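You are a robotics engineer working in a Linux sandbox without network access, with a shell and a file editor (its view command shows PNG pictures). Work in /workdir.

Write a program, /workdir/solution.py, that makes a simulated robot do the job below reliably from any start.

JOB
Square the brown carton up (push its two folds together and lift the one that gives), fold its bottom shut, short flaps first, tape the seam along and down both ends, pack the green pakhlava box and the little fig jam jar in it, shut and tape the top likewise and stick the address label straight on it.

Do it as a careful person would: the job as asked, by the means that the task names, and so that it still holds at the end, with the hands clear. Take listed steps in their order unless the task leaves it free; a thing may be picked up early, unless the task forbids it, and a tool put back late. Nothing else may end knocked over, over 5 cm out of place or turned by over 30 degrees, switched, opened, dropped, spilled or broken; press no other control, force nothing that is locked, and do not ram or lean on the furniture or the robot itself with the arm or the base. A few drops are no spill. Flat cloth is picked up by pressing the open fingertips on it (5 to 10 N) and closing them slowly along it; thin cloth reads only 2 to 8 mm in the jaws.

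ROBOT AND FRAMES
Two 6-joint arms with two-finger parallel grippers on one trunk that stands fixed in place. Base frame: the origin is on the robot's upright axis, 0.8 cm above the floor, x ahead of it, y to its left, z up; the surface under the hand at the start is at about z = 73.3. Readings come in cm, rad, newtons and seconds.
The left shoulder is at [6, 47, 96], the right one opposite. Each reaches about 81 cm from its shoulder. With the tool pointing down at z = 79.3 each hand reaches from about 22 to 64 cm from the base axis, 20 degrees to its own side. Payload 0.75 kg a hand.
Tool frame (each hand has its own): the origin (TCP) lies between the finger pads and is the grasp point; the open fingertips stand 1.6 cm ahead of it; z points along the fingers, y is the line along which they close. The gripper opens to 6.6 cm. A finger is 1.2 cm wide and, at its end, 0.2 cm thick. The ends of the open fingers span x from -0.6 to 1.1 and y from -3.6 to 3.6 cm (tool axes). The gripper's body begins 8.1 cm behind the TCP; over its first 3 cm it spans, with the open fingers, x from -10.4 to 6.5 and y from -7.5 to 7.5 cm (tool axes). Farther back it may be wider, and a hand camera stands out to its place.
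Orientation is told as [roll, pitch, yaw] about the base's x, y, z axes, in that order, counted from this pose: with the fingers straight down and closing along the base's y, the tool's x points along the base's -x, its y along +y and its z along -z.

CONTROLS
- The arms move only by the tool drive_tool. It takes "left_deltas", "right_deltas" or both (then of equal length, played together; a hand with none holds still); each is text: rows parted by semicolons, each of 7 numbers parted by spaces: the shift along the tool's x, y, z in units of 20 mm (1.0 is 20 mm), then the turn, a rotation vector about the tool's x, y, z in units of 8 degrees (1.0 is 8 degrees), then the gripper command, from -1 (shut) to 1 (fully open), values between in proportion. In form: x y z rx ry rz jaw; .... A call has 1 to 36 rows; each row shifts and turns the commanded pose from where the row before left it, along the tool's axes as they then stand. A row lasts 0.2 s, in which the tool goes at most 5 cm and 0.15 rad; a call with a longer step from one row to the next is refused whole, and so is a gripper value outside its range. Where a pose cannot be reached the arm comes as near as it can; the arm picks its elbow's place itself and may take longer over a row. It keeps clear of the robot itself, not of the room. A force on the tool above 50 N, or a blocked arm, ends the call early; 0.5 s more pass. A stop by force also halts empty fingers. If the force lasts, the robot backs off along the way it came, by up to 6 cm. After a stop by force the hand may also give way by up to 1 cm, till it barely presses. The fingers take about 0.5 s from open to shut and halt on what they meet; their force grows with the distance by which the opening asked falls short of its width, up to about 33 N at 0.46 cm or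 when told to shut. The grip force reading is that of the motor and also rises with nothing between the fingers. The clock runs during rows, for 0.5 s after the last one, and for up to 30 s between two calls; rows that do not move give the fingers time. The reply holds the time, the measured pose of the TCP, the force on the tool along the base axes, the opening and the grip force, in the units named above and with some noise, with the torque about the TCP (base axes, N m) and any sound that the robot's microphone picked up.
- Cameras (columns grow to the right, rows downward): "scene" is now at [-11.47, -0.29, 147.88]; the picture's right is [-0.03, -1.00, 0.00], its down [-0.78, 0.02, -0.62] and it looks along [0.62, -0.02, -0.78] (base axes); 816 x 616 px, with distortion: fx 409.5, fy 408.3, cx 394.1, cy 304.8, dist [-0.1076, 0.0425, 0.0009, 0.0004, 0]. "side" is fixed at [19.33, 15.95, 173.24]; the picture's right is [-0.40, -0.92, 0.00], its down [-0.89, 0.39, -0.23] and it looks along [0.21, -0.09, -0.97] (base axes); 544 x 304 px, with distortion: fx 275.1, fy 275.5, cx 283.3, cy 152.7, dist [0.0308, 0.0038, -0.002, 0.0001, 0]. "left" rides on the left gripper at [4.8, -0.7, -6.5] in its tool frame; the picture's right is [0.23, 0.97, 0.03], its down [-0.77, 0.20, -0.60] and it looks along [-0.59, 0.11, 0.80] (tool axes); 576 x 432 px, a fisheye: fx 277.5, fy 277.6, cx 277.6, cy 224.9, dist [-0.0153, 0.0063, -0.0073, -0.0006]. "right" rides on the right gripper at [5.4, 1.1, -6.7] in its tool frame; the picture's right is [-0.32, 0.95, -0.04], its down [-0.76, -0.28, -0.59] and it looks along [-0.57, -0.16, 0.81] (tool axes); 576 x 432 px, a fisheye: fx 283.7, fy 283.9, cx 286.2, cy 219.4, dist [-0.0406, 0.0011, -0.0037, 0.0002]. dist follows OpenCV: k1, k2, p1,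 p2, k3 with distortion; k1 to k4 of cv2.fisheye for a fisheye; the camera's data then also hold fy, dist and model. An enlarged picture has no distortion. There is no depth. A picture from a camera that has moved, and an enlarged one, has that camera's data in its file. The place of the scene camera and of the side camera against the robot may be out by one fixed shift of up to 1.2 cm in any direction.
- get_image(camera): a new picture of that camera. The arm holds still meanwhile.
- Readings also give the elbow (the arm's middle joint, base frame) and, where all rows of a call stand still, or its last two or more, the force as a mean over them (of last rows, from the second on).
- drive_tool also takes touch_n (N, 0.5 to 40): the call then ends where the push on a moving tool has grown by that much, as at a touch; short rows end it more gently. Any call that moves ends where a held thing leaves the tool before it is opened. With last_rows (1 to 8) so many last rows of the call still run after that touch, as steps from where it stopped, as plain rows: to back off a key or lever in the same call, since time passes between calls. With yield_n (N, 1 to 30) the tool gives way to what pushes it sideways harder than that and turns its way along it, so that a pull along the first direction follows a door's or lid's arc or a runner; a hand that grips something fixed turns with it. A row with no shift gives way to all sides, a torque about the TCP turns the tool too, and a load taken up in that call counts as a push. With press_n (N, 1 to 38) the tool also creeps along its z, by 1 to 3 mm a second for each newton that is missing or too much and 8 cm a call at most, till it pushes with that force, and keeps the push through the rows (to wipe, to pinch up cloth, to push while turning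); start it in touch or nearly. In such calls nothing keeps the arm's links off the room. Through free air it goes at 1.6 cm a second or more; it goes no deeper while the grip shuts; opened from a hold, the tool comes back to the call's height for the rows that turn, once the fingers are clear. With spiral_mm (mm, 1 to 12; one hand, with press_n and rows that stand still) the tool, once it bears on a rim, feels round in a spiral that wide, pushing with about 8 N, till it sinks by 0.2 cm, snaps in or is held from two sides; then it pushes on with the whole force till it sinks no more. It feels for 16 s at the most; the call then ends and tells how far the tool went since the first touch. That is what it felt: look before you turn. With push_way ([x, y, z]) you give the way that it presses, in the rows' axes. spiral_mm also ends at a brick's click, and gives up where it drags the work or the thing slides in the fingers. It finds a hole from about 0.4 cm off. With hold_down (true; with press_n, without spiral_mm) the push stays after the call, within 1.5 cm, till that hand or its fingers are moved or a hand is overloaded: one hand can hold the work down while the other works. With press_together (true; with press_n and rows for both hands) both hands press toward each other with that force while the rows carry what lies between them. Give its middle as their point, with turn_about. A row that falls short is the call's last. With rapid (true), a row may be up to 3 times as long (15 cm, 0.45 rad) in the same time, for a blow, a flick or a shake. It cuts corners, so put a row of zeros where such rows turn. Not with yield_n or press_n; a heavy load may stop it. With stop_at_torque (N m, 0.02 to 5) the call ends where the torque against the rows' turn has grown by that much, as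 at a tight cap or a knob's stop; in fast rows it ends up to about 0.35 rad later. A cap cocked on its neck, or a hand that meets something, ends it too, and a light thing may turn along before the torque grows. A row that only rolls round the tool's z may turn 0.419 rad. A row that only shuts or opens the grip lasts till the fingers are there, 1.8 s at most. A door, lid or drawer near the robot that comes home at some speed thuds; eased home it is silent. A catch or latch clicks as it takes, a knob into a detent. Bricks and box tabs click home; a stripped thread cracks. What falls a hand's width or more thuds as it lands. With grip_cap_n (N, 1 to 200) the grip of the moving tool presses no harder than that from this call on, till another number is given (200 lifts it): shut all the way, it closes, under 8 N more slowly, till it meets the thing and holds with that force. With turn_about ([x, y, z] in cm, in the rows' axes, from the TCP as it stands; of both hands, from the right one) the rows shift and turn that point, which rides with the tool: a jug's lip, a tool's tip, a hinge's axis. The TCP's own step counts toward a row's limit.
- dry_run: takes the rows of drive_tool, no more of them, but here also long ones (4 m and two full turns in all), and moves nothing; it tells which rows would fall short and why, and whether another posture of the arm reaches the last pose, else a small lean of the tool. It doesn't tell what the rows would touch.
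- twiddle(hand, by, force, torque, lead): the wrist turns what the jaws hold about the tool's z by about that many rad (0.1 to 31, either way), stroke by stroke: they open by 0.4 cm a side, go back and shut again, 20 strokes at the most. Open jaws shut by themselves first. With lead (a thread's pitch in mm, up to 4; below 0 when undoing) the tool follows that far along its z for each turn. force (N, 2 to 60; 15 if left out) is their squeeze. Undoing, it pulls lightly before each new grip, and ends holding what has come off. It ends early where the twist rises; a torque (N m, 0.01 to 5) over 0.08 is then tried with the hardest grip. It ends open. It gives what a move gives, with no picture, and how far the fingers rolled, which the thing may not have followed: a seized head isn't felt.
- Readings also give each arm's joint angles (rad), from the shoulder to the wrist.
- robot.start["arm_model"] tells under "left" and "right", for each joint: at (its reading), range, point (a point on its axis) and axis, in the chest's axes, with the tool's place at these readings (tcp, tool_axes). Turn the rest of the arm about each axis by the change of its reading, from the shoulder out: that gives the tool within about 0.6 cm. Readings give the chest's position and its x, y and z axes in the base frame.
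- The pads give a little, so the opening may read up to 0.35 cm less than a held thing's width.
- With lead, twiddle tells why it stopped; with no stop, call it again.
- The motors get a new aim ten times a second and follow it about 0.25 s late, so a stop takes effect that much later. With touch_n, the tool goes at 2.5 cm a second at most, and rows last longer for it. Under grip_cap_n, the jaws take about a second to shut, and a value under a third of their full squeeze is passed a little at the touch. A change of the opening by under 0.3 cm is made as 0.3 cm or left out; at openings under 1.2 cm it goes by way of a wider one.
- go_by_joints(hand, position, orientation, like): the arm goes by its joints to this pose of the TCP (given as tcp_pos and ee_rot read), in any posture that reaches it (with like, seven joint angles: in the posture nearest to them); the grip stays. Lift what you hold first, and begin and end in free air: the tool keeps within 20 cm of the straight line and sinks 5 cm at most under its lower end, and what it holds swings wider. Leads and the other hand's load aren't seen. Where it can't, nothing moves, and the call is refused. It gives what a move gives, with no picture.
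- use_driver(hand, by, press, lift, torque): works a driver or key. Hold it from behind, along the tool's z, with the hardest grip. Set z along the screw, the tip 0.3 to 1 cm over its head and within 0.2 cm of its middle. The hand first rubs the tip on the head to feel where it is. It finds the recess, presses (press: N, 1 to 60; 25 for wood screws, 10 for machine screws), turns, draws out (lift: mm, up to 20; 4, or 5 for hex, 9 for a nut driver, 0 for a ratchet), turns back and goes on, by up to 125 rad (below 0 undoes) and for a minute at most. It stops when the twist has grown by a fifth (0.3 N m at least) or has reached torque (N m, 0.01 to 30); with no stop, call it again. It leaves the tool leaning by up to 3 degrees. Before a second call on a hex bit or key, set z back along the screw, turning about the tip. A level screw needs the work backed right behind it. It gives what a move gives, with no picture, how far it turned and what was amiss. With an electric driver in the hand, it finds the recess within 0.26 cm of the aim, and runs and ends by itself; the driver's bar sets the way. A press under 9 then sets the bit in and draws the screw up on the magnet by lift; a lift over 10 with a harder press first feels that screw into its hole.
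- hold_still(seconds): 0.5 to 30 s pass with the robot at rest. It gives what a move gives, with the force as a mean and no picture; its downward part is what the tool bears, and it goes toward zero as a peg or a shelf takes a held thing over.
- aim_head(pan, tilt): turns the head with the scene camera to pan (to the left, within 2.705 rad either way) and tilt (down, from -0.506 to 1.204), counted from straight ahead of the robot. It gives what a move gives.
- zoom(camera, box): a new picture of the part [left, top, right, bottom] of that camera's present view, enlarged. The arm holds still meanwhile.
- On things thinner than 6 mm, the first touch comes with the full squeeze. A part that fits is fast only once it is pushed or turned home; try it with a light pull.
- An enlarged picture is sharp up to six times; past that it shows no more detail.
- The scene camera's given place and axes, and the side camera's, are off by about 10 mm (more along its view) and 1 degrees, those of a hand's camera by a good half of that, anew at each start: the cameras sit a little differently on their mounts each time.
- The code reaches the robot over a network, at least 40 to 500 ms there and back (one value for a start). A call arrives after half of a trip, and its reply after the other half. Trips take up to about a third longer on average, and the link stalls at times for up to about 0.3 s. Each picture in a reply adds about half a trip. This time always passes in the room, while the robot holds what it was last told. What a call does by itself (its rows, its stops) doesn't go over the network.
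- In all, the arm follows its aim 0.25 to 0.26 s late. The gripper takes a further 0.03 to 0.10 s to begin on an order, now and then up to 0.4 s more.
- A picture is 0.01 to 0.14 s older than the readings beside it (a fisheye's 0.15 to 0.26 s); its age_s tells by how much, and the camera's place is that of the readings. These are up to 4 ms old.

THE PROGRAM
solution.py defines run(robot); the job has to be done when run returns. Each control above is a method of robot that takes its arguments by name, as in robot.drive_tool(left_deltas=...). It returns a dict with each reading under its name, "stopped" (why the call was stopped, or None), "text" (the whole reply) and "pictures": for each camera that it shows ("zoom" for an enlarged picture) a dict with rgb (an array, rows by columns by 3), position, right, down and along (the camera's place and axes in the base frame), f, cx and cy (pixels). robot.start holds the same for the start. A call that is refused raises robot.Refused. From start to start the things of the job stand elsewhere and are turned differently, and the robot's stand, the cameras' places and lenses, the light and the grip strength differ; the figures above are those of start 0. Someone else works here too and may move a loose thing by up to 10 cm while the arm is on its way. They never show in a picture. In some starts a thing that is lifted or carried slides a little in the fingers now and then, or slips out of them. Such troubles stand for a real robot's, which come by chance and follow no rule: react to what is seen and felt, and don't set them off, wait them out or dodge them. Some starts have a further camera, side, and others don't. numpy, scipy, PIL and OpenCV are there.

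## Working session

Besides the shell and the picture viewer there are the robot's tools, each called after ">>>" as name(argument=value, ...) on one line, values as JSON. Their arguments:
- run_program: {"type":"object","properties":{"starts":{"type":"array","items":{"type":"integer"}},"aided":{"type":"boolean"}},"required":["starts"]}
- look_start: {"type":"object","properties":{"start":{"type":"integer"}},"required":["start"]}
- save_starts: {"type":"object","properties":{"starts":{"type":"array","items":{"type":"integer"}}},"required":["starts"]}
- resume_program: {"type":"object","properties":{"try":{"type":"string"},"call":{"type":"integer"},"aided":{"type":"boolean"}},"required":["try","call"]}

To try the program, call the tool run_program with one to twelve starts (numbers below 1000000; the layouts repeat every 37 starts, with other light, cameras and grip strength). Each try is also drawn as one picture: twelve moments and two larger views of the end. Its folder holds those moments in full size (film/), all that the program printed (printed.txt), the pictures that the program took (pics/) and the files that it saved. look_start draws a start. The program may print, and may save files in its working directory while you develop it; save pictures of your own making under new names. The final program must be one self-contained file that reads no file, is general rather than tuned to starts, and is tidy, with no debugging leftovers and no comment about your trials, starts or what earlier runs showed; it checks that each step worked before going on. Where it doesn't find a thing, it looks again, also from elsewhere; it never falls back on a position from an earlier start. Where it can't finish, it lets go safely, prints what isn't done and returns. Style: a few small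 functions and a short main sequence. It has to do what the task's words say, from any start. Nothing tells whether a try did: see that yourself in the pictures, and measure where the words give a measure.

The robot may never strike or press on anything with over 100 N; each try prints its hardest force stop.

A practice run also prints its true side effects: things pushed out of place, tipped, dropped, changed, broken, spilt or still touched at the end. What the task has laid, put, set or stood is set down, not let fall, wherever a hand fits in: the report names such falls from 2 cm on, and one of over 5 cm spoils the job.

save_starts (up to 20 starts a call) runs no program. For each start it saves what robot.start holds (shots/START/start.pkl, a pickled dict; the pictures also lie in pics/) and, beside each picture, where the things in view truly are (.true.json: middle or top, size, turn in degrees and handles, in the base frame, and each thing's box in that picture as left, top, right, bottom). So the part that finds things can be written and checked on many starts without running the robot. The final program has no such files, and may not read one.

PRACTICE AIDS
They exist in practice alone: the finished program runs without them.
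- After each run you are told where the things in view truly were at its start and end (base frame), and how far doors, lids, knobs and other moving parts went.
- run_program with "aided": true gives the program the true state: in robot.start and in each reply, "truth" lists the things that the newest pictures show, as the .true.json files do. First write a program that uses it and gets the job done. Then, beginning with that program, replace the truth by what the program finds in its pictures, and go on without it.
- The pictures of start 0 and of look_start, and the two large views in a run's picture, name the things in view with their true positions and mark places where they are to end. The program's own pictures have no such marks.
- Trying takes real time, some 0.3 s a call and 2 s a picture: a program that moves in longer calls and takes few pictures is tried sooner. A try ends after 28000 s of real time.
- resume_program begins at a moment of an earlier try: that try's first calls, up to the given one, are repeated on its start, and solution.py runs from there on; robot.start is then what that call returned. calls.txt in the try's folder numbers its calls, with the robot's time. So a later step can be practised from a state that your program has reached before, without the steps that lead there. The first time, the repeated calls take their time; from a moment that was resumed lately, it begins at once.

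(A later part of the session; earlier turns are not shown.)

```bash
cd /workdir && sed -n 260,430p src/e_steps.py
```

```text
        close_in(job, CARTON, lambda _: {RIGHT: Way(job.flat @ poses, 5)})
        job.arms.move(RIGHT, np.array([job.flat, job.flat, flats[best], flats[best]]) @ poses, speed=5)
        job.carton = flats[best]
        find(job, CARTON)


def open_carton(job):
    """Pushes the flat carton's folds together and lifts the one that gives, until the walls are past upright."""
    def contact(hand):
        return place(inv(flat) @ arms[hand].at @ (shift(-0.5) if hand == LEFT else shift(y=-arms[hand].opening / 2)))

    def at_lifted_fold(foot, angles, dip):
        return flat @ at_fold(-1, foot + LONG + SHORT * cos(angles), floor[RIGHT][Z] + CARD + hover + trim + SHORT * sin(angles), dip)

    def open_to(angles, forces, speed):
        foot = floor[LEFT][X] + np.interp(angles, [62, 66], [0, drift])
        diagonal = np.column_stack([LONG + SHORT * cos(angles), np.zeros(len(angles)), SHORT * sin(angles)])
        push = diagonal @ flat[:3, :3].T * (forces / norm(diagonal, axis=1))[:, None]
        height = np.interp(angles, [60, 62, 80, POISED], [0, 0.6, 0.8, 3.2])
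        left = flat @ at_fold(1, foot - height / 4, floor[LEFT][Z] + height, np.interp(angles, [66, POISED], [70, 36]))
        right = at_lifted_fold(foot, angles, np.interp(angles, [25, 60], [62, 50]))
        arms.glide({LEFT: Way(left, np.interp(angles, [60, 64], [0, 3]), push * (0.9, 0.9, 0) + np.outer(np.less(angles, 60), 5 * DOWN)),
                    RIGHT: Way(right, AJAR, np.outer(np.interp(angles, [80, 92], [0, 18]), DOWN) - push)}, speed)
        return norm(contact(RIGHT) - contact(LEFT))

    arms, trim, hover = job.arms, 0, (0, 0.15, -0.15, 0.3, 0)[job.failures]
    ways = close_in(job, CARTON, lambda _: {
        hand: Way(job.flat @ at_fold(k, -k * (FOLD + 1), [8, 0.2 + 0.15 * k]), AJAR * (k < 0)) for hand, k in SIDES.items()})
    flat, drift = job.flat, 1 + roomiest(*opening_rooms(job, job.flat, np.arange(13)))
    touch_down(job, LEFT, ways[LEFT].poses[1], 0.8)
    if job.angle < 9:
        touch_down(job, RIGHT, ways[RIGHT].poses[1], 0.8)
        floor, angle = {hand: contact(hand) for hand in HANDS}, 30
        arms.move(RIGHT, flat @ at_fold(-1, [FOLD + 1, floor[LEFT][X] + 2 * FOLD], floor[RIGHT][Z] + 0.8 + hover), speed=3)
        for force in (7, 15):
            open_to([2, 2], [force - 4, force], 3)
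            trim -= 0.7 * (place(arms[RIGHT].at - arms[RIGHT].pose)[Z] + trim)
        squeezed, opened = open_to([7], [15], 1.5), open_to([15, 25], [15, 15], 3)
        if not 0.35 < squeezed - opened < 1.8 or opened < 34.5:
            open_to([2], [8], 6)
            raise Trouble("the carton did not open")
    else:  # the fold is up already: one finger presses it down to where the other meets it
        floor, angle = {LEFT: contact(LEFT), RIGHT: contact(LEFT) + 0.3 * DOWN}, min(0.85 * job.angle, 58)
        onto_fold = {RIGHT: Way(above(at_lifted_fold(floor[LEFT][X] + np.array([2.7, -0.6]), angle, 84), 4))}
        job.travel(onto_fold)
        arms.glide(onto_fold, speed=4)
    angles = np.linspace(angle, 60, 5)
    open_to(angles, np.interp(angles, [25, 37, 60], [15, 8, 3]), 6)
    open_to([62, 66, 80, 92, POISED], [3, 3, 3, 2, 1.5], 6)
    lag = sum(k * place(arms[hand].pose - arms[hand].at) @ flat[:3, X] for hand, k in SIDES.items())
    open_to([POISED + 4 * np.clip(lag, -0.5, 1.2)], 1.5, 3)
    job.carton, job.angle = flat @ shift(contact(LEFT)[X] + END + 0.3), 90


def bend_past_square(job):
    """The left hand holds the carton up while the right one moves from the fold onto it, to lean it the other way."""
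    arms, tube = job.arms, job.carton
    arms.move(LEFT, tube @ [*at_fold(1, [-END - 2, -END - 6], [4.5, 19], 38), *above(on_tube(1, POISED), 3)],
              push=np.outer([0, 0, 0, 14], DOWN), speed=12)
    arms.move(RIGHT, [arms[RIGHT].at @ shift(z=-5), *tube @ above(on_tube(-1, POISED), 3)], AJAR + 1.5, np.outer([0, 0, 5], DOWN))
    arms.glide({LEFT: Way(arms[LEFT].pose @ shift(z=[0, 0, -9]), push=np.outer([10, 4, 0], DOWN)), RIGHT: Way(arms[RIGHT].pose, push=14 * DOWN)})
    arms.move(RIGHT, tube @ on_tube(-1, [112, 124, 135]), push=np.outer([12, 9, 6], DOWN), speed=6)
    arms.wait(15)
    arms.move(RIGHT, tube @ on_tube(-1, [124, 112, 100, 90]), speed=4)
    rise(job, 0, RIGHT, back=8)


def square_up(job):
    find(job, CARTON)
    if job.angle < 25:
        draw_nearer(job)
    if job.angle < 76:
        open_carton(job)
        bend_past_square(job)
        find(job, CARTON)
    if job.angle < 76:
        raise Trouble("the carton did not stay square")


def tumble(job, quarters):
    """Lifts the carton by its end walls, turns it over by a quarter, or not at all, and sets it down on the work spot."""
    def clamp(frames, turned, gap, force):
        return {hand: Way(frames @ shift(0, -k * skew * sin(turned), -k * skew * cos(turned))
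                          @ at_end_wall(k, yaw_of(frames), turned + rolled[hand], gap), 0, k * force * frames[..., :3, X])
                for hand, k in SIDES.items()}

    def best_roll(hand):
        rolls, ends = np.arange(-15, 46, 15), np.array([job.carton @ shift(*before), goal])
        poses = ends @ at_end_wall(SIDES[hand], yaw_of(ends), rolls[:, None] + turned[[0, -1]], 2.5)
        return rolls[roomiest(room(hand, shift()[None], poses, [PLATFORM]) - job.failures,
                              room(hand, shift()[None], poses, job.blocks(*job.things)), 3 - abs(rolls) / 30)]

    arms = job.arms
    skew, offset = (0.6, 0) if job.stance == BOTTOM_NEAR else (0, 2.45)  # a skew grip keeps an open tube square
    before, after = (place(shift(z=MIDDLE_HEIGHT[stance]) @ spin(X, -90 * stance) @ shift(z=offset))
                     for stance in (job.stance, job.stance + quarters))
    parts = np.linspace(0, 1, 7)
    turned, goal = 90 * quarters * parts, job.work_spot @ shift(z=after[Z] - 1)
    rolled = {hand: best_roll(hand) for hand in HANDS}
    close_in(job, CARTON, lambda carton: clamp(carton @ shift(*before) @ shift(z=[5, 5, 5]), turned[::3], 3, 0))
    start = job.carton @ shift(*before)
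    arms.glide(clamp(start, 0, 2, 0), speed=10)
    arms.glide(clamp(start @ shift(z=[0, 0]), 0, np.array([0.3, 0]), np.array([[0], [10]])), speed=4)
    swing = np.array([moved(start, part * difference(goal, start)) for part in parts])
    place(swing)[:, Z] = job.table + before[Z] * cos(turned) + after[Z] * sin(turned) + 2
    arms.glide(clamp(swing, turned, 0, 10), speed=5)
    arms.glide(clamp(goal, turned[-1], 0, 10), speed=4)
    arms.glide(clamp(goal @ shift(z=[0.3, 6]), turned[-1], np.array([2, 3]), 0), speed=7)
    job.carton, job.stance = job.work_spot @ shift(0, -after[Y]), job.stance + quarters


def turn_to(job, stance):
    if job.failures:
        find_stance(job, stance - 1, stance)
    if job.stance != stance:
        tumble(job, 1)
        find_stance(job, stance - 1, stance)
    if job.stance != stance:
        raise Trouble("the carton did not turn over")


def fetch_back(job):
    """Carries the carton back to the work spot if it has been moved off it."""
    offset = difference(find(job, CARTON), job.work_spot)
    if norm(offset[:3]) > 5.5 or norm(offset[3:]) > 16:
        tumble(job, 0)


def fold_short_flaps(job):
    """Both hands push at once, so that the carton stays put, and a little off the middle, which keeps it square."""
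    arms = job.arms
    fetch_back(job)
    close_in(job, CARTON, lambda _: pair(job.rim, lambda k: above(at_short_flap(k, np.array([-25, 50, 110])), 4), AJAR))
    rim = job.rim
    arms.glide(pair(rim, lambda k: [shift(z=1) @ at_short_flap(k, -20), at_short_flap(k, -5)]))
    arms.insist(pair(rim, lambda k: at_short_flap(k, np.array([12, 30, 50, 70, 90, 112, 112]))))
    arms.wait(6)
    arms.glide(pair(rim, lambda k: [at_short_flap(k, 85), at_short_flap(k, 50), shift(-3 * k, 0, 7) @ at_short_flap(k, 45)]))
    confirm_flaps(job, SHORT_FLAPS, 70)


def crease_long_flap(job, k):
    """The left hand turns a long flap in by its edge; for the first, the right hand holds the short flaps down."""
    def to_flap(_):
        ways = {LEFT: Way(job.rim @ pinching_long_flap(k, [rest, rest, 35, 75], [6, 0, 0, 0]), 5)}
        return {RIGHT: Way(job.rim @ on_short_flaps(np.interp(rest, [-15, 0], [0, 1.2])), WIDE_OPEN), **ways} if k > 0 else ways

    def let_go(angle):
        arms.move(LEFT, rim @ pinching_long_flap(k, angle, [0, 0, 0, 7]), [0, 2, 2, 2])

    arms, index = job.arms, 2 if k > 0 else 3
    rest = job.upper_flaps[index]
    if job.failures and k > 0:
        fold_short_flaps(job)
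    ways, rim = close_in(job, CARTON, to_flap), job.rim
    if k > 0:
        arms.glide({RIGHT: ways[RIGHT]}, speed=7)
    arms.move(LEFT, ways[LEFT].poses[:2])
    arms.grip(LEFT, 0)
    arms.move(LEFT, rim @ pinching_long_flap(k, np.linspace(rest, 35, 6)), speed=4)
    jammed = norm(difference(arms[LEFT].pose, arms[LEFT].at)[3:]) > 4
    if jammed:
        let_go(rest)
    if k > 0:
        arms.move(RIGHT, ways[RIGHT].poses[1::-1])
    if jammed:
        raise Trouble("a long flap jammed on the short ones")
    arms.move(LEFT, rim @ pinching_long_flap(k, [45, 55, 65, 75]), speed=4)
    arms.wait(4)
    arms.move(LEFT, rim @ pinching_long_flap(k, 60))
    let_go(45)
```

```bash
cd /workdir && cat src/b_arms.py src/c_things.py
```

```text
# ------------------------------------------------------------------ moving the arms

Way = namedtuple("Way", "poses jaw push", defaults=(None, 0))  # jaw: opening; push: force in base axes
Load = namedtuple("Load", "name thing grip mass balls nose", defaults=[np.eye(4)])  # grip, nose: in the thing's frame
NO_LOAD = Load(None, None, np.eye(4), 0, np.empty((0, 4)))
ROW_TIME, ROWS_PER_CALL, WIDE_OPEN = 0.2, 36, 6.6


class Arm:
    """One arm: what it was last told, and how to tell it more."""

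    def __init__(self, hand, reply):
        self.hand, self.load = hand, NO_LOAD
        self.zeros = np.zeros(6)  # what the joints' readings are out by
        self.read(reply)
        self.jaw = self.opening
        self.start_anew()

    def read(self, reply):
        self.measured = np.degrees(np.delete(reply[f"{self.hand}_joint angles"], 2)) * JOINT_SIGNS[self.hand] + self.zeros
        self.at = links(self.hand, self.measured)[2]
        self.opening, self.force = reply[f"{self.hand}_gripper_width"], reply[f"{self.hand}_ft_force"]

    @property
    def nose(self):
        """Where the hand, or what it holds, meets the work; in the hand's frame."""
        return inv(self.load.grip) @ self.load.nose

    def tcp(self, joints):
        """The pose that the robot reads at these joint angles."""
        return links(self.hand, joints - self.zeros)[2] @ TIPS_TO_TCP

    def start_anew(self, lead=0):
        self.pose, self.joints, self.lead, self.sent = self.at, self.measured, lead, self.tcp(self.measured + lead)
        self.push, self.trend, self.adrift = np.zeros(3), np.zeros(6), True

    def balls(self, joints, jaw):
        _, wrist, tips = links(self.hand, joints)
        forearm = np.array([(0, 0, -depth, 4) for depth in range(5, 31, 5)])
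        return np.concatenate([balls_at(tips, hand_balls(jaw)), balls_at(wrist, forearm),
                               balls_at(tips @ inv(self.load.grip), self.load.balls)], -2)

    def follow(self, pose, before):
        """Joint angles within a stride of those before. Where these can't give the pose, the hand leans about its nose."""
        lowest = LOWEST + np.array([0, 0, 20, 0, 0, 0]) * self.load.mass  # a loaded arm should not stretch
        weights, joints = np.array([1, 1, 1, 0.07, 0.07, 0.07]), np.clip(before, lowest, HIGHEST)
        bounds = np.clip([joints - STRIDE, joints + STRIDE], lowest, HIGHEST)
        for _ in range(3):
            now, slopes = jacobian(self.hand, joints, self.nose)
            terms = np.vstack([slopes * weights[:, None], 0.003 * np.eye(6)])
            wanted = np.concatenate([difference(pose @ self.nose, now) * weights, 0.003 * (before - joints)])
            joints = joints + lsq_linear(terms, wanted, bounds - joints, "bvls").x
        return joints

    def row(self, joints, jaw, push):
        """The row that leads to these joint angles, allowing for sag, friction and the wanted push."""
        self.trend, before = np.clip(self.trend + (joints - self.joints) / 0.17, -1, 1), self.joints + self.lead
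        self.joints, self.jaw, self.push = joints, jaw, push
        self.pose, slopes = links(self.hand, joints)[2], jacobian(self.hand, joints, self.nose)[1]
        weight = weight_torques(self.hand, joints, self.load.mass)
        lead = weight * SAG + self.trend * (FRICTION + abs(weight) * LOAD_FRICTION)
        lead += np.degrees(push @ slopes[:3]) / 100 / STIFFNESS
        self.lead = lead + past_straight_wrist(before - self.zeros, joints + lead - self.zeros)
        step = difference(inv(self.sent) @ self.tcp(joints + self.lead), np.eye(4))
        step = np.round(step / max(1, norm(step[:3]) / 4.9, norm(step[3:]) / 8.5), 3)
        self.sent = self.sent @ moved(np.eye(4), step)
        return " ".join(f"{value:.6f}" for value in (*step[:3] / 2, *step[3:] / 8, np.clip(2 * jaw / WIDE_OPEN - 1, -1, 1)))

    def posture_for(self, poses):
        """Joint angles for the first of the poses from which the others are followed best."""
        between = [moved(a, part * difference(b, a)) for a, b in zip(poses, poses[1:]) for part in np.arange(0, 1, 0.2)]
        both, room = postures(self.hand, np.array([*between, poses[-1]]))
        turning = abs(np.diff(both, axis=1)).sum((1, 2)) + abs(both[:, 0] - self.joints).sum(1) / 2
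        joints = both[np.argmin(turning + abs(both[:, 0, [3, 5]]).sum(1) - 400 * np.minimum(room, 0).mean(1)), 0]
        for _ in range(3):
            joints = self.follow(poses[0], joints)
        return joints

    def route(self, goal, jaw, blocks, other):
        """A path of joint angles to the goal, straight or by one waypoint, clear of blocks and the other arm."""
        spread = np.linspace(0, 1, 300)[:, None] ** 0.5 * [25, 25, 25, 50, 40, 50]
        vias = (self.joints + goal) / 2 + np.random.default_rng(0).normal(size=spread.shape) * spread
        best = None
        for batch in np.split(np.clip(vias, LOWEST, HIGHEST), [1, 60, 120, 180, 240]):
            paths = np.concatenate([np.linspace(self.joints, batch, 16)[:-1], np.linspace(batch, goal, 16)])
            balls = self.balls(paths, jaw)
            gaps = np.minimum(clearance(balls, blocks), gap_between(balls, other))
            gone, left = (norm(balls - balls[end], axis=-1).max(-1) for end in (0, -1))
            wanted = np.minimum(3, np.minimum(gaps[0] + gone / 8, gaps[-1] + left / 8) - 0.5)
            lack = np.maximum(wanted - gaps, 0).max(0)
            costs = 300 * lack + norm(np.diff(balls, axis=0), axis=-1).max(-1).sum(0)
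            pick = costs.argmin()
            if best is None or costs[pick] < best[0]:
                best = costs[pick], lack[pick], paths[:, pick]
            if best[1] < 0.1:
                break
        if best[1] > 2:
            raise Trouble(f"the {self.hand} arm finds no free way")
        return best[2]

    def paced(self, path):
        """The path at one set of joint angles for each row."""
        poses = links(self.hand, path)[2]
        steps = difference(poses[1:], poses[:-1])
        rows = np.max([abs(np.diff(path, axis=0)).max(1) / STRIDE, norm(steps[:, :3], axis=1) / 4,
                       norm(steps[:, 3:], axis=1) / 7.5], 0) * (1.4 if self.load.name else 1)
        clock = np.cumsum([0, *rows])
        ticks = np.linspace(0, clock[-1], int(clock[-1]) + 2)[1:]
        return np.column_stack([np.interp(ticks, clock, joint) for joint in path.T])


def gap_between(balls, others):
    a, b = balls[..., :, None, :], others[..., None, :, :]
    return (norm(a[..., :3] - b[..., :3], axis=-1) - a[..., 3] - b[..., 3]).min((-1, -2))


def padded(values, length):
    return [values[min(i, len(values) - 1)] for i in range(length)]


class Arms(dict):
    """Both arms, by hand."""

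    def __init__(self, robot):
        super().__init__({hand: Arm(hand, robot.start) for hand in HANDS})
        self.robot, self.report = robot, ""

    def call(self, control, **arguments):
        reply = getattr(self.robot, control)(**arguments)
        self.report = reply["text"]
        halted = reply["stopped"] or "out of reach" in self.report
        for arm in self.values():
            arm.read(reply)
            if halted:
                arm.start_anew(0 if reply["stopped"] else arm.lead)
        if halted:
            raise Trouble(reply["stopped"]) if reply["stopped"] else OutOfReach("a pose was out of reach")

    def play(self, tracks, **options):
        length = max(map(len, tracks.values()))
        for first in range(0, length, ROWS_PER_CALL):
            rows = {f"{hand}_deltas": ";".join(self[hand].row(*state) for state in padded(track, length)[first:][:ROWS_PER_CALL])
                    for hand, track in tracks.items()}
            self.call("drive_tool", **rows, **options)

    def spaced(self, ways, speed):
        """For each row along the ways, each hand's pose, opening and push."""
        stops = {}
        for hand, way in ways.items():
            arm, poses = self[hand], np.reshape(way.poses, (-1, 4, 4))
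            jaws = np.broadcast_to(arm.jaw if way.jaw is None else way.jaw, len(poses))
            stops[hand] = [(arm.pose, arm.jaw, arm.push), *zip(poses, jaws, np.broadcast_to(way.push, (len(poses), 3)))]
        length = max(map(len, stops.values()))
        for i in range(length - 1):
            legs = {hand: padded(stops[hand], length)[i:i + 2] for hand in ways}
            steps = {hand: difference(end[0], begin[0]) for hand, (begin, end) in legs.items()}
            seconds = max(max(norm(step[:3]) / speed, norm(step[3:]) / min(5 * speed, 34)) for step in steps.values())
            for part in np.linspace(0, 1, int(seconds / ROW_TIME) + 2)[1:]:
                yield {hand: (moved(begin[0], part * steps[hand]), *(a + part * (b - a) for a, b in zip(begin[1:], end[1:])))
                       for hand, (begin, end) in legs.items()}

    def glide(self, ways, speed=8):
        """Moves the hands in step and in straight lines through the poses of their ways."""
        joints = {hand: self[hand].follow(self[hand].pose, self[hand].measured) for hand in ways}
        tracks = {hand: [] for hand in ways}
        for goals in self.spaced(ways, speed):
            for _ in range(20):
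                before = dict(joints)
                for hand, (pose, jaw, push) in goals.items():
                    joints[hand] = self[hand].follow(pose, before[hand])
                    tracks[hand].append((joints[hand], jaw, push))
                if all(abs(joints[hand] - before[hand]).max() < STRIDE - 0.01 for hand in ways):
                    break
            for hand in ways:
                if norm(place((links(hand, joints[hand])[2] - goals[hand][0]) @ self[hand].nose)) > 1:
                    raise OutOfReach(f"the work is out of the {hand} hand's reach")
        self.play(tracks)

    def move(self, hand, poses, jaw=None, push=0, speed=8):
        self.glide({hand: Way(poses, jaw, push)}, speed)

    def insist(self, ways):
        """Goes pose by pose against a resistance, each time aiming farther by what was missing."""
        leads = {hand: place(self[hand].pose - self[hand].at) for hand in ways}
        for i in range(max(len(way.poses) for way in ways.values())):
            goals = {hand: way.poses[min(i, len(way.poses) - 1)] for hand, way in ways.items()}
            self.glide({hand: Way(shift(*leads[hand]) @ goals[hand]) for hand in ways}, speed=5)
            for hand in ways:
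                lead = leads[hand] + place(goals[hand] - self[hand].at)
                leads[hand] = lead / max(1, norm(lead) / 4)

    def travel(self, ways, blocks):
        """Takes the hands through free air to the first poses of their ways."""
        standing = {hand: arm.balls(arm.joints, arm.jaw) for hand, arm in self.items()}
        tracks = {}
        for hand, way in ways.items():
            arm, other = self[hand], RIGHT if hand == LEFT else LEFT
            jaw = arm.jaw if way.jaw is None else way.jaw
            goal = arm.posture_for(np.reshape(way.poses, (-1, 4, 4)))
            path = arm.paced(arm.route(goal, max(jaw, arm.jaw), blocks, standing[other]))
            tracks[hand] = [(joints, width, np.zeros(3)) for joints, width in zip(path, np.linspace(arm.jaw, jaw, len(path) + 1)[1:])]
            standing[hand] = arm.balls(goal, jaw)
        length = max(map(len, tracks.values()))
        sweeps = [self[hand].balls(np.array([state[0] for state in padded(track, length)]), WIDE_OPEN) for hand, track in tracks.items()]
        together = len(sweeps) == 1 or gap_between(*sweeps).min() > 2
        for group in [tracks] if together else [dict([item]) for item in tracks.items()]:
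            self.sweep(group)
        for hand in ways:
            if self[hand].adrift or abs(self[hand].measured - self[hand].joints).max() > 60 or norm(place(self[hand].pose - self[hand].at)) > 1:
                self.settle(self[hand])

    def sweep(self, tracks):
        """Plays tracks through free air. Rows may fail where a wrist is straight; that place is passed by the joints."""
        try:
            self.play(tracks)
        except OutOfReach:
            hand, track = max(tracks.items(), key=lambda item: len(item[1]))
            reached = norm(difference(links(hand, np.array([state[0] for state in track]))[2], self[hand].at), axis=1).argmin()
            tracks = {hand: track[reached + 2:] or track[-1:] for hand, track in tracks.items()}
            for hand, track in tracks.items():
                self[hand].row(*track[0])
                self.settle(self[hand])
            self.play(tracks)

    def settle(self, arm):
        """In free air: gives the robot the arm's pose and posture outright, for the rows to count from."""
        arm.sent, arm.lead, arm.adrift = arm.tcp(arm.joints), 0, False
        angles = Rotation.from_matrix((arm.sent @ spin(Y, 180))[:3, :3]).as_euler("xyz")
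        self.call("go_by_joints", hand=arm.hand, position=place(arm.sent).tolist(), orientation=angles.tolist(),
                  like=np.insert(np.radians(arm.joints) * JOINT_SIGNS[arm.hand], 2, 0).tolist())
        self.move(arm.hand, arm.pose)

    def grip(self, hand, jaw, force=200):
        """Opens or shuts the fingers and returns the opening that they come to."""
        arm = self[hand]
        self.play({hand: [(arm.joints, jaw, arm.push)] * 3}, grip_cap_n=force)
        return arm.opening

    def wait(self, seconds):
        self.call("hold_still", seconds=seconds)


# ------------------------------------------------------------------ the things of the job

BOX, JAR, GUN, LABEL, CARTON = "green pakhlava box", "little fig jam jar", "red tape gun", "address label", "brown carton"
SIZES = {BOX: (12, 5.5, 3.35), JAR: (4.5, 4.5, 5), GUN: (30.7, 12.5, 5.8), LABEL: (7.6, 11.4, 0)}  # the jar's is its lid's width
LONG, SHORT, WALL, FLAP, CARD = 22, 15, 10.1, 7.7, 0.4  # the carton's inner sizes
END, SIDE, FOLD = LONG / 2 + CARD, SHORT / 2 + CARD, (LONG + SHORT) / 2
BOTTOM_NEAR, BOTTOM_UP, TOP_NEAR, TOP_UP = range(1, 5)  # the carton's stances, a quarter turn apart
MIDDLE_HEIGHT = {BOTTOM_NEAR: SIDE, BOTTOM_UP: WALL / 2 + FLAP + 0.1, TOP_NEAR: SIDE, TOP_UP: WALL / 2 + 0.2}
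BOTTOM, TOP = range(2)
SHORT_FLAPS, LONG_FLAPS = slice(0, 2), slice(2, 4)  # of an end's left, right, far and near flap
ROLLER = shift(14.15, -5.05, 2.9)  # in the frame of the gun as it lies, x from its handle forward
GUN_PARTS = [Block(shift(-8.9, -1.75), (13, 2.4, 4.7)), Block(shift(3.55, 0.65), (11, 7.5, 5.8)),
             Block(shift(3.55, 0.65), (7.5, 11, 5.8)), Block(shift(12, -3.5), (7, 6, 5.8))]
GUN_BALLS = np.array([(-13.5, -1.75, 2.9, 2.2), (-9.5, -1.75, 2.9, 2.2), (13.5, -4.3, 2.9, 2.9)]
                     + [(3.55 + 3 * cos(angle), 0.65 + 3 * sin(angle), 2.9, 2.9) for angle in range(0, 360, 60)])
# The red handle and hub, then the roll and the roller with the blade.
GUN_OUTLINE = [corners((12.7, 1.9, 3.2)) + (-8.95, -1.8, 1.3), drum(3.7, 5.3, 5.4) + (3.55, 0.65, 0),
               drum(5.5, 0.5, 5.3) + (3.55, 0.65, 0), np.vstack([drum(1.2, 0.5, 5.3) + (14.15, -5.05, 0), drum(0.1, 0.5, 5.3) + (12.5, -2.7, 0)])]
GUN_PLATE = [(-4, -3.6, 0), (-4, 2.1, 0), (6.6, 2, 0), (14.6, -5.1, 0), (13.9, -6.1, 0)]
GUN_ON_EDGE = shift(z=4.4) @ spin(Y, -6.5) @ spin(X, 90)  # from the line on the table over which its plate then stands
FEEDER = Block(shift(0, 2.6, -7.5), (12, 11.8, 7.5))  # in the frame of the label
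FEEDER_OUTLINE = corners((11.7, 10.8, 7.5)) + (0, 3, -7.5)


def carton_parts(stance, angle, flaps):
    """The corners of the carton's body and of each flap, from the table under its middle; angle is that between its walls."""
    lean, depth = SHORT / 2 * cos(angle), SHORT / 2 * sin(angle)
    middle = shift(z=depth + CARD if stance % 2 else MIDDLE_HEIGHT[stance]) @ spin(X, -90 * stance)
    walls = middle @ spot([-LONG / 2, LONG / 2, -lean, lean], [0, 0, depth, -depth], 0, [270 - angle, 90 - angle, 90, -90])
    sheets = np.array([corners((CARD, width, 1)) + (CARD / 2, 0, 0) for width in (SHORT, SHORT, LONG, LONG)])
    parts = [np.vstack(carried(walls, (sheets - (0, 0, 0.5)) * (1, 1, WALL)))]
    for end, angles in ((-1, flaps[BOTTOM, [0, 1, 3, 2]]), (1, flaps[TOP])):
        hinges = walls @ shift(z=end * (WALL / 2 - np.array([CARD, CARD, 0, 0]))) @ spin(Y, -end * angles)
        parts += list(carried(hinges, sheets * (1, 0.96, end * FLAP)))
    return parts


class Job:
    """The robot and all that is known of the work."""

    def __init__(self, robot):
        self.robot, self.arms = robot, Arms(robot)
        self.table = 74  # to within a cm or two, until it is measured
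        self.grey = self.edge = None  # the table's colour and near edge
        self.lens, self.mount = None, np.eye(4)  # the scene camera, and its true place against the stated one
        self.things, self.limits = {}, []
        self.carton, self.stance, self.angle, self.flaps = None, BOTTOM_NEAR, 2, np.zeros((2, 4))
        self.work_spot = self.pack_spot = self.gun_home = None
        self.failures = 0  # of the present step

    @property
    def rim(self):
        """The carton's frame at the upper edge of its walls."""
        return self.carton @ shift(z=MIDDLE_HEIGHT[self.stance] + WALL / 2)

    @property
    def flat(self):
        """The frame that the lying carton would have if it sank flat."""
        return self.carton @ shift(SHORT / 2 * (1 - cos(self.angle)))

    @property
    def upper_end(self):
        return TOP if self.stance == TOP_UP else BOTTOM

    @property
    def upper_flaps(self):
        return self.flaps[self.upper_end]

    def blocks(self, *names):
        found = []
        for name in names:
            if name == CARTON and self.carton is not None:
                extent = abs(np.vstack(carton_parts(self.stance, self.angle, self.flaps))).max(0)
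                found.append(Block(self.carton, extent * (2, 2, 1)))
            elif name in self.things:
                thing = self.things[name]
                parts = {GUN: GUN_PARTS, LABEL: [FEEDER, Block(shift(), thing.size)]}.get(name, [Block(shift(), thing.size)])
                found += [Block(thing.frame @ part.frame, part.size) for part in parts]
        return found

    def travel(self, ways):
        room = [Block(shift(), (300, 300, self.table)), PLATFORM, *BODY, *self.limits]
        self.arms.travel(ways, room + self.blocks(CARTON, *self.things))

    def park(self, *hands):
        self.travel({hand: Way(aim(42, 34 * SIDES[hand] - 4, self.table + 32, -20 * SIDES[hand], 45)) for hand in hands or HANDS})
```

```bash
cd /workdir && cat src/d_vision.py
```

```text
# ------------------------------------------------------------------ pictures

Picture = namedtuple("Picture", "rgb frame focus centre grey")  # grey: the table's colour
# Colours: the least and the most hue, saturation and brightness, all against the table's.
BROWN, RED = ((20, 0.17, -1.3), (85, 0.62, 0.4)), ((-35, 0.5, -1.2), (30, 3, 0.7))
GREEN, YELLOW = ((110, 0.25, -1.7), (180, 3, 0.4)), ((63, 0.55, -1), (100, 3, 0.6))
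DARK, WARM = ((-180, 0, -5), (180, 0.5, -0.38)), ((-35, 0.22, -1.2), (85, 3, 0.7))
FINGER = np.array([(side * x, y, -depth) for depth, x, thickness in ((0, 0.5, 0.1), (0.3, 0.6, 0.11), (5.7, 2.4, 1.9))
                   for side in (-1, 1) for y in (0, thickness)])


def camera_frame(shot):
    return np.vstack([np.transpose([shot[key] for key in ("right", "down", "along", "position")]), [0, 0, 0, 1]])


def blur(image, sigma):
    return cv2.GaussianBlur(np.float32(image), (0, 0), sigma)


def look(job, point, half):
    """An enlarged picture from the scene camera, about 2 * half wide at the point."""
    lens, (x, y, depth) = job.lens, carried(inv(camera_frame(job.lens) @ job.mount), [point])[0]
    middle = np.array([x, y]) / depth * lens["f"] * (1 + lens["dist"][0] * (x * x + y * y) / depth ** 2)
    size = np.array(lens["rgb"].shape[1::-1]) - 1
    reach = np.minimum(half * lens["f"] / depth * np.array([1, 0.75]), size / 2)
    middle = np.clip(middle + (lens["cx"], lens["cy"]), reach, size - reach)
    shot = job.robot.zoom(camera="scene", box=[int(edge) for edge in (*middle - reach, *middle + reach)])["pictures"]["zoom"]
    return Picture(blur(shot["rgb"], 1), camera_frame(shot) @ job.mount, shot["f"], (shot["cx"], shot["cy"]), job.grey)


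def look_at(job, name):
    frame, size = job.blocks(CARTON)[0] if name == CARTON else job.things[name]
    return look(job, place(frame @ shift(z=size[Z] / 2)), 19 if max(size) < 20 else 32)


def overview(job):
    return look(job, (45, -10, job.table), 72)


def look_by_hand(job, hand):
    """An enlarged picture from a hand's camera, whose place is corrected by where the fingertips show."""
    arm, shot = job.arms[hand], job.robot.zoom(camera=hand, box=[96, 16, 480, 304])["pictures"]["zoom"]
    rgb, frame = blur(shot["rgb"], 1), arm.at @ TIPS_TO_TCP @ inv(arm.tcp(arm.measured)) @ camera_frame(shot)
    picture, errors = Picture(rgb, frame, shot["f"], (shot["cx"], shot["cy"]), table_colour(rgb)), []
    for tip, pixel in see_fingertips(picture, arm, 25):
        known, ray = place(arm.at @ shift(*tip) - frame), rays(picture, pixel)
        errors.append(known - ray * (known @ ray) / (ray @ ray))
    return picture._replace(frame=shift(*np.mean(errors, 0)) @ frame) if errors else picture


def seen_from(frame, picture):
    return picture._replace(frame=inv(frame) @ picture.frame)


def project(picture, points):
    view = (np.asarray(points) - place(picture.frame)) @ picture.frame[:3, :3]
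    return view[..., :2] / np.maximum(view[..., 2:], 1) * picture.focus + picture.centre


def rays(picture, pixels):
    return np.insert((pixels - np.array(picture.centre)) / picture.focus, 2, 1, axis=-1) @ picture.frame[:3, :3].T


def level_with(picture, pixel, height):
    """The point at that height which the pixel shows."""
    ray = rays(picture, pixel)
    return place(picture.frame) + ray * (height - place(picture.frame)[Z]) / ray[Z]


def colours_at(picture, xs, ys, zs):
    pixels = np.clip(project(picture, np.column_stack(grid(xs, ys, zs))), 0, np.array(picture.rgb.shape[1::-1]) - 1)
    return picture.rgb[tuple(np.int32(pixels).T[::-1])]


def table_colour(colours):
    return np.median(colours[colours.min(-1) >= np.median(colours.min(-1))], 0)


def tints(picture):
    red, green, blue = np.moveaxis(np.log((picture.rgb + 4) / (picture.grey + 4)), -1, 0)
    return np.dstack([atan(green - blue, red - green), np.hypot(green - blue, red - green), np.max([red, green, blue], 0)])


def evidence(job, picture, colour):
    """1 where the picture shows the colour, -1 where it is plain, and near 0 where the colour could be hidden."""
    tint = tints(picture)
    plain = (tint[..., 1] < 0.17) * np.interp(tint[..., 2], [-0.9, -0.5], [0, 1])
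    across = np.cross(place(job.edge - picture.frame), job.edge[:3, Y])
    over_table = rays(picture, np.dstack(np.indices(plain.shape)[::-1])) @ across > 0
    return np.float32(np.where(cv2.inRange(tint, *np.array(colour)) * over_table, 1, -np.maximum(plain, 0.1)))


def silhouette(picture, parts, holes=()):
    """Where the picture would show these convex parts."""
    canvas = np.zeros(picture.rgb.shape[:2], np.float32)
    for i, part in enumerate([*parts, *holes]):
        cv2.fillConvexPoly(canvas, cv2.convexHull(np.int32(project(picture, part) * 16)), float(i < len(parts)), shift=4)
    return canvas


def match(image, shape, pixel, offset, size, sigma, reach):
    """How far the shape's outline around the pixel is shifted in the image, and its contrast there."""
    edges = cv2.getRectSubPix(blur(shape, sigma) - blur(shape, 2 * sigma), (size, size), pixel.tolist())
    edges *= np.outer(np.hanning(size), np.hanning(size)) ** 0.5
    edges /= np.where(edges > 0, edges[edges > 0].sum(), -edges[edges < 0].sum()) + 1e-3
    contrast = cv2.matchTemplate(cv2.getRectSubPix(image, (size + 2 * reach,) * 2, (pixel + offset).tolist()), edges, cv2.TM_CCORR)
    return offset + np.subtract(cv2.minMaxLoc(contrast)[3], reach), contrast.max()


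def best_fit(signs, shape_for, spans):
    """The changes, each within its span, with which the shape best covers the evidence."""
    def cost(shares):
        return 100 * shares @ shares - np.sum(shape_for(*shares * spans) * signs)

    return spans * differential_evolution(cost, [(-1, 1)] * len(spans), x0=np.zeros(len(spans)), popsize=6, maxiter=40,
                                          recombination=0.9, tol=0, polish=False, seed=0).x


def see_fingertips(picture, arm, reach):
    """Each open fingertip that shows clearly within so many pixels of its place: that place in the hand, and its pixel."""
    dark = -np.log(np.clip(picture.rgb.max(2), 60, 130))
    fingers = silhouette(seen_from(arm.at, picture), [(FINGER + (0, arm.opening / 2, 0)) * (1, side, 1) for side in (-1, 1)])
    rough, _ = match(dark, fingers, project(picture, place(arm.at)), 0, 341, 4, reach)
    for tip in np.array([(0, side * (arm.opening / 2 + 0.05), 0) for side in (-1, 1)]):
        pixel = project(picture, place(arm.at @ shift(*tip)))
        offset, contrast = match(dark, fingers, pixel, rough, 51, 1, 22)
        if contrast > 0.25:
            yield tip, pixel + offset


# ------------------------------------------------------------------ finding things

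# outline: gives the parts that have the thing's colour, and the holes in them, for values near one of the guesses
Model = namedtuple("Model", "name frame outline guesses spans")
# The colour that tells a thing (the label by its feeder), how far to either side its turn is sought, and the least contrast.
LOOKS = {CARTON: (BROWN, 45, 0.7), GUN: (RED, 180, 0.68), BOX: (GREEN, 90, 1), JAR: (YELLOW, 0, 1), LABEL: (DARK, 60, 1)}


def carton_model(job, stance):
    def outline(angle, *upper_flaps):
        flaps = job.flaps.copy()
        flaps[job.upper_end] = upper_flaps
        return carton_parts(stance, max(angle, 2), flaps), []

    angles = range(2, 91, 22) if stance == BOTTOM_NEAR else [job.angle]
    spans = [15 * (job.flaps[BOTTOM].min() < 30)] + [0 if stance % 2 else 14] * 4
    return Model(CARTON, job.carton, outline, [(angle, *job.upper_flaps) for angle in angles], spans)


def thing_model(job, name, leeway):
    def outline(width, height):
        size = job.things[name].size * (width, width, height)
        if name == LABEL:
            return [FEEDER_OUTLINE], [corners(size)]
        return {GUN: GUN_OUTLINE[:2], BOX: [corners(size)], JAR: [drum(0.5, 0.79, 1.12) * size[X]]}[name], []

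    return Model(name, job.things[name].frame, outline, [(1, 1)], [leeway, leeway * (name == BOX)])


def locate(job, picture, model):
    """Seeks a thing all over the picture. Returns the contrast along its outline, its frame and the outline's values."""
    def shape(frame, values):
        return silhouette(seen_from(frame, picture), *model.outline(*values))

    def at_pixel(turn, values):
        middle = np.vstack(model.outline(*values)[0]).mean(0)
        height = job.table + middle[Z] + FEEDER.size[Z] * (model.name == LABEL)
        return spot(*level_with(picture, pixel, height), yaw_of(model.frame) + turn) @ shift(*-middle), values

    def changed(x, y, yaw, *changes):
        return rough[0] @ spot(x, y, 0, yaw), np.add(rough[1], changes)

    colour, turns, _ = LOOKS[model.name]
    signs, pixel = evidence(job, picture, colour), np.array(picture.rgb.shape[1::-1]) / 2
    options = [(turn, values) for turn in range(-turns, turns + 1, 15) for values in model.guesses]
    for reach in (380, 50):
        scale = picture.focus / max(norm(place(at_pixel(*options[0])[0] - picture.frame)), 10)
        found = [(*match(signs, shape(*at_pixel(*option)), pixel, 0, 701, 0.6 * scale, reach), option) for option in options]
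        offset, _, option = max(found, key=lambda result: result[1] - abs(result[2][0]) / 1500)
        pixel = pixel + offset
    rough = at_pixel(*option)
    frame, values = changed(*best_fit(signs, lambda *changes: shape(*changed(*changes)), [1.5, 1.5, min(turns, 14), *model.spans]))
    return match(signs, shape(frame, values), pixel, 0, 901, 0.2 * scale, 0)[1], frame, values


def views(job, model):
    """Pictures in which to seek a thing: as the arms stand, with the arms out of the way, and from a hand above it."""
    hand = LEFT if place(model.frame)[Y] > 0 else RIGHT
    yield look_at(job, model.name)
    if model.name in (BOX, JAR) and norm(place(job.arms[hand].at - model.frame)) < 20:
        yield look_by_hand(job, hand)
    job.park()
    yield overview(job)
    job.travel({hand: Way(spot(*place(model.frame), -25 * SIDES[hand]) @ aim(-9, 0, 20, 0, 90), WIDE_OPEN)})
    yield look_by_hand(job, hand)


def find(job, name, leeway=0):
    """Takes note of where the thing now is and returns its frame; leeway is how much its size may be out by."""
    model = carton_model(job, job.stance) if name == CARTON else thing_model(job, name, leeway)
    for picture in views(job, model):
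        contrast, frame, values = locate(job, picture, model)
        if contrast > LOOKS[name][2]:
            if name == CARTON:
                job.carton, job.angle = frame, max(values[0], 2)
            else:
                job.things[name] = Block(frame, job.things[name].size * values[[0, 0, 1]])
            return frame
    raise Trouble(f"the {name} is not to be seen")


def find_stance(job, *stances):
    picture = look_at(job, CARTON)
    job.stance = max(stances, key=lambda stance: locate(job, picture, carton_model(job, stance))[0])
    find(job, CARTON)


def find_table(job):
    """Takes note of the table's colour and its near edge."""
    def edge(x, yaw):
        return spot(26 + x, -5, job.table, yaw)

    def top(x, yaw):
        return silhouette(picture, [[*carried(edge(x, yaw), [(0, -45, 0), (0, 45, 0)]), (50, -50, job.table), (50, 40, job.table)]])

    picture = overview(job)
    job.grey = table_colour(colours_at(picture, np.arange(33, 67), np.arange(-60, 50), job.table))
    job.edge = edge(*best_fit(np.sign(tints(picture._replace(grey=job.grey))[..., 2] + 0.45), top, [11, 12]))


def find_gun_on_edge(job):
    """The frame on the table under the tape gun if it stands on its edge, else None."""
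    handle, hub, plate = (carried(GUN_ON_EDGE, part) for part in (GUN_OUTLINE[0], GUN_OUTLINE[1] - (0, 0, 5), GUN_PLATE))
    lying = thing_model(job, GUN, 0)
    for picture in views(job, lying):
        flat = locate(job, picture, lying)[0]
        upright, frame, _ = locate(job, picture, lying._replace(outline=lambda *_: ([handle, hub], [plate])))
        if max(flat, upright) > LOOKS[GUN][2]:
            return frame if upright > flat else None
    raise Trouble(f"the {GUN} is not to be seen")


def find_gun_in_hand(job, slide, droop):
    """Takes note of how the gun has slid and drooped between the pads, by that much at most."""
    def slid(x, z, turn):
        return arm.at @ shift(x, 0, z - 1.5) @ spin(Y, turn) @ shift(z=1.5) @ inv(arm.load.grip)

    def shape(*changes):
        return silhouette(seen_from(slid(*changes), picture), GUN_OUTLINE)

    arm = job.arms[RIGHT]
    picture = look(job, place(slid(0, 0, 0)), 23)
    arm.load = arm.load._replace(grip=inv(slid(*best_fit(evidence(job, picture, WARM), shape, [slide, slide, droop]))) @ arm.at)


# ------------------------------------------------------------------ checking the work


def confirm_flaps(job, which, angle):
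    """Takes note of the angle that upper flaps were bent to, unless one of them still shows where it stood."""
    before = job.flaps.copy()
    job.upper_flaps[which] = angle
    find(job, CARTON)
    picture = look_at(job, CARTON)
    signs, picture = evidence(job, picture, BROWN), seen_from(job.carton, picture)
    covered = silhouette(picture, carton_parts(job.stance, job.angle, job.flaps))
    for part in carton_parts(job.stance, job.angle, before):
        if np.sum(signs[silhouette(picture, [part]) > covered] - 0.5) > 400:
            job.flaps = before
            raise Trouble("a flap did not stay as it was bent")


def clear_view(job):
    """A picture of the carton with the arms out of the way."""
    job.park()
    find(job, CARTON)
    return look_at(job, CARTON)


def is_spread(job):
    picture = clear_view(job)
    spread, upright = (silhouette(seen_from(job.carton, picture), carton_parts(job.stance, job.angle, flaps))
                       for flaps in (job.flaps, np.maximum(job.flaps, 0)))
    return np.sum((spread - upright) * evidence(job, picture, BROWN)) > 0


def is_packed(job, name):
    picture = clear_view(job)
    opening = silhouette(seen_from(job.rim, picture), [corners((LONG, SHORT, 0))])
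    return blur(opening * evidence(job, picture, LOOKS[name][0]) > 0, 10).max() > 0.45


def shows_tape(picture, xs, zs):
    """Whether the seam's line is redder there than the card to either side of it."""
    near, middle, far = (np.log(np.median(colours_at(picture, xs, y + np.linspace(-0.8, 0.8, 9), zs), 0) + 4) for y in (-4.8, 0, 4.8))
    return (middle - (near + far) / 2) @ (2, -1, 0) > 0.08


def check_tape(job):
    """The scene camera sees the seam and the left end wall, the right hand's camera the right one."""
    job.park(LEFT)
    find(job, CARTON)
    scene = seen_from(job.rim, look_at(job, CARTON))
    job.travel({RIGHT: Way(job.rim @ aim(END + 7, -5, 1, 130, 22, -90), WIDE_OPEN)})
    if not all(shows_tape(scene, (x - 0.3, x, x + 0.3), 0.2) for x in range(-10, 11, 2)):
        raise Trouble("the tape does not cover the seam")
    ends = {-END: scene, END: seen_from(job.rim, look_by_hand(job, RIGHT))}
    if not all(shows_tape(picture, x, (z - 0.3, z, z + 0.3)) for x, picture in ends.items() for z in (-1.5, -3)):
        raise Trouble("the tape does not run down both ends")


def feeder_is_bare(job):
    picture = look_at(job, LABEL)
    bed = silhouette(seen_from(job.things[LABEL].frame, picture), [corners((6, 2, 0)) - (0, 0.8, 0)])
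    return np.average(evidence(job, picture, DARK), weights=bed) > -0.4


def check_label(job, seat):
    def shape(x, y, yaw):
        return silhouette(seen_from(seat @ spot(x, y, 0, yaw), picture), [corners(SIZES[LABEL])])

    picture = clear_view(job)
    picture = seen_from(job.rim, picture)
    card = np.median(colours_at(picture, range(-8, 9), (-4.5, -5.5), 0), 0)
    white = np.sign(picture.rgb - 1.3 * card)[..., 2] * silhouette(picture, [corners((2 * END, 2 * SIDE, CARD))])
    x, y, yaw = best_fit(white, shape, [4, 4, 30])
    if np.average(white, weights=shape(x, y, yaw)) < 0.4:
        raise Trouble("the label does not lie on the carton")
    if abs(yaw) > 8:
        raise Trouble("the label is askew")
```

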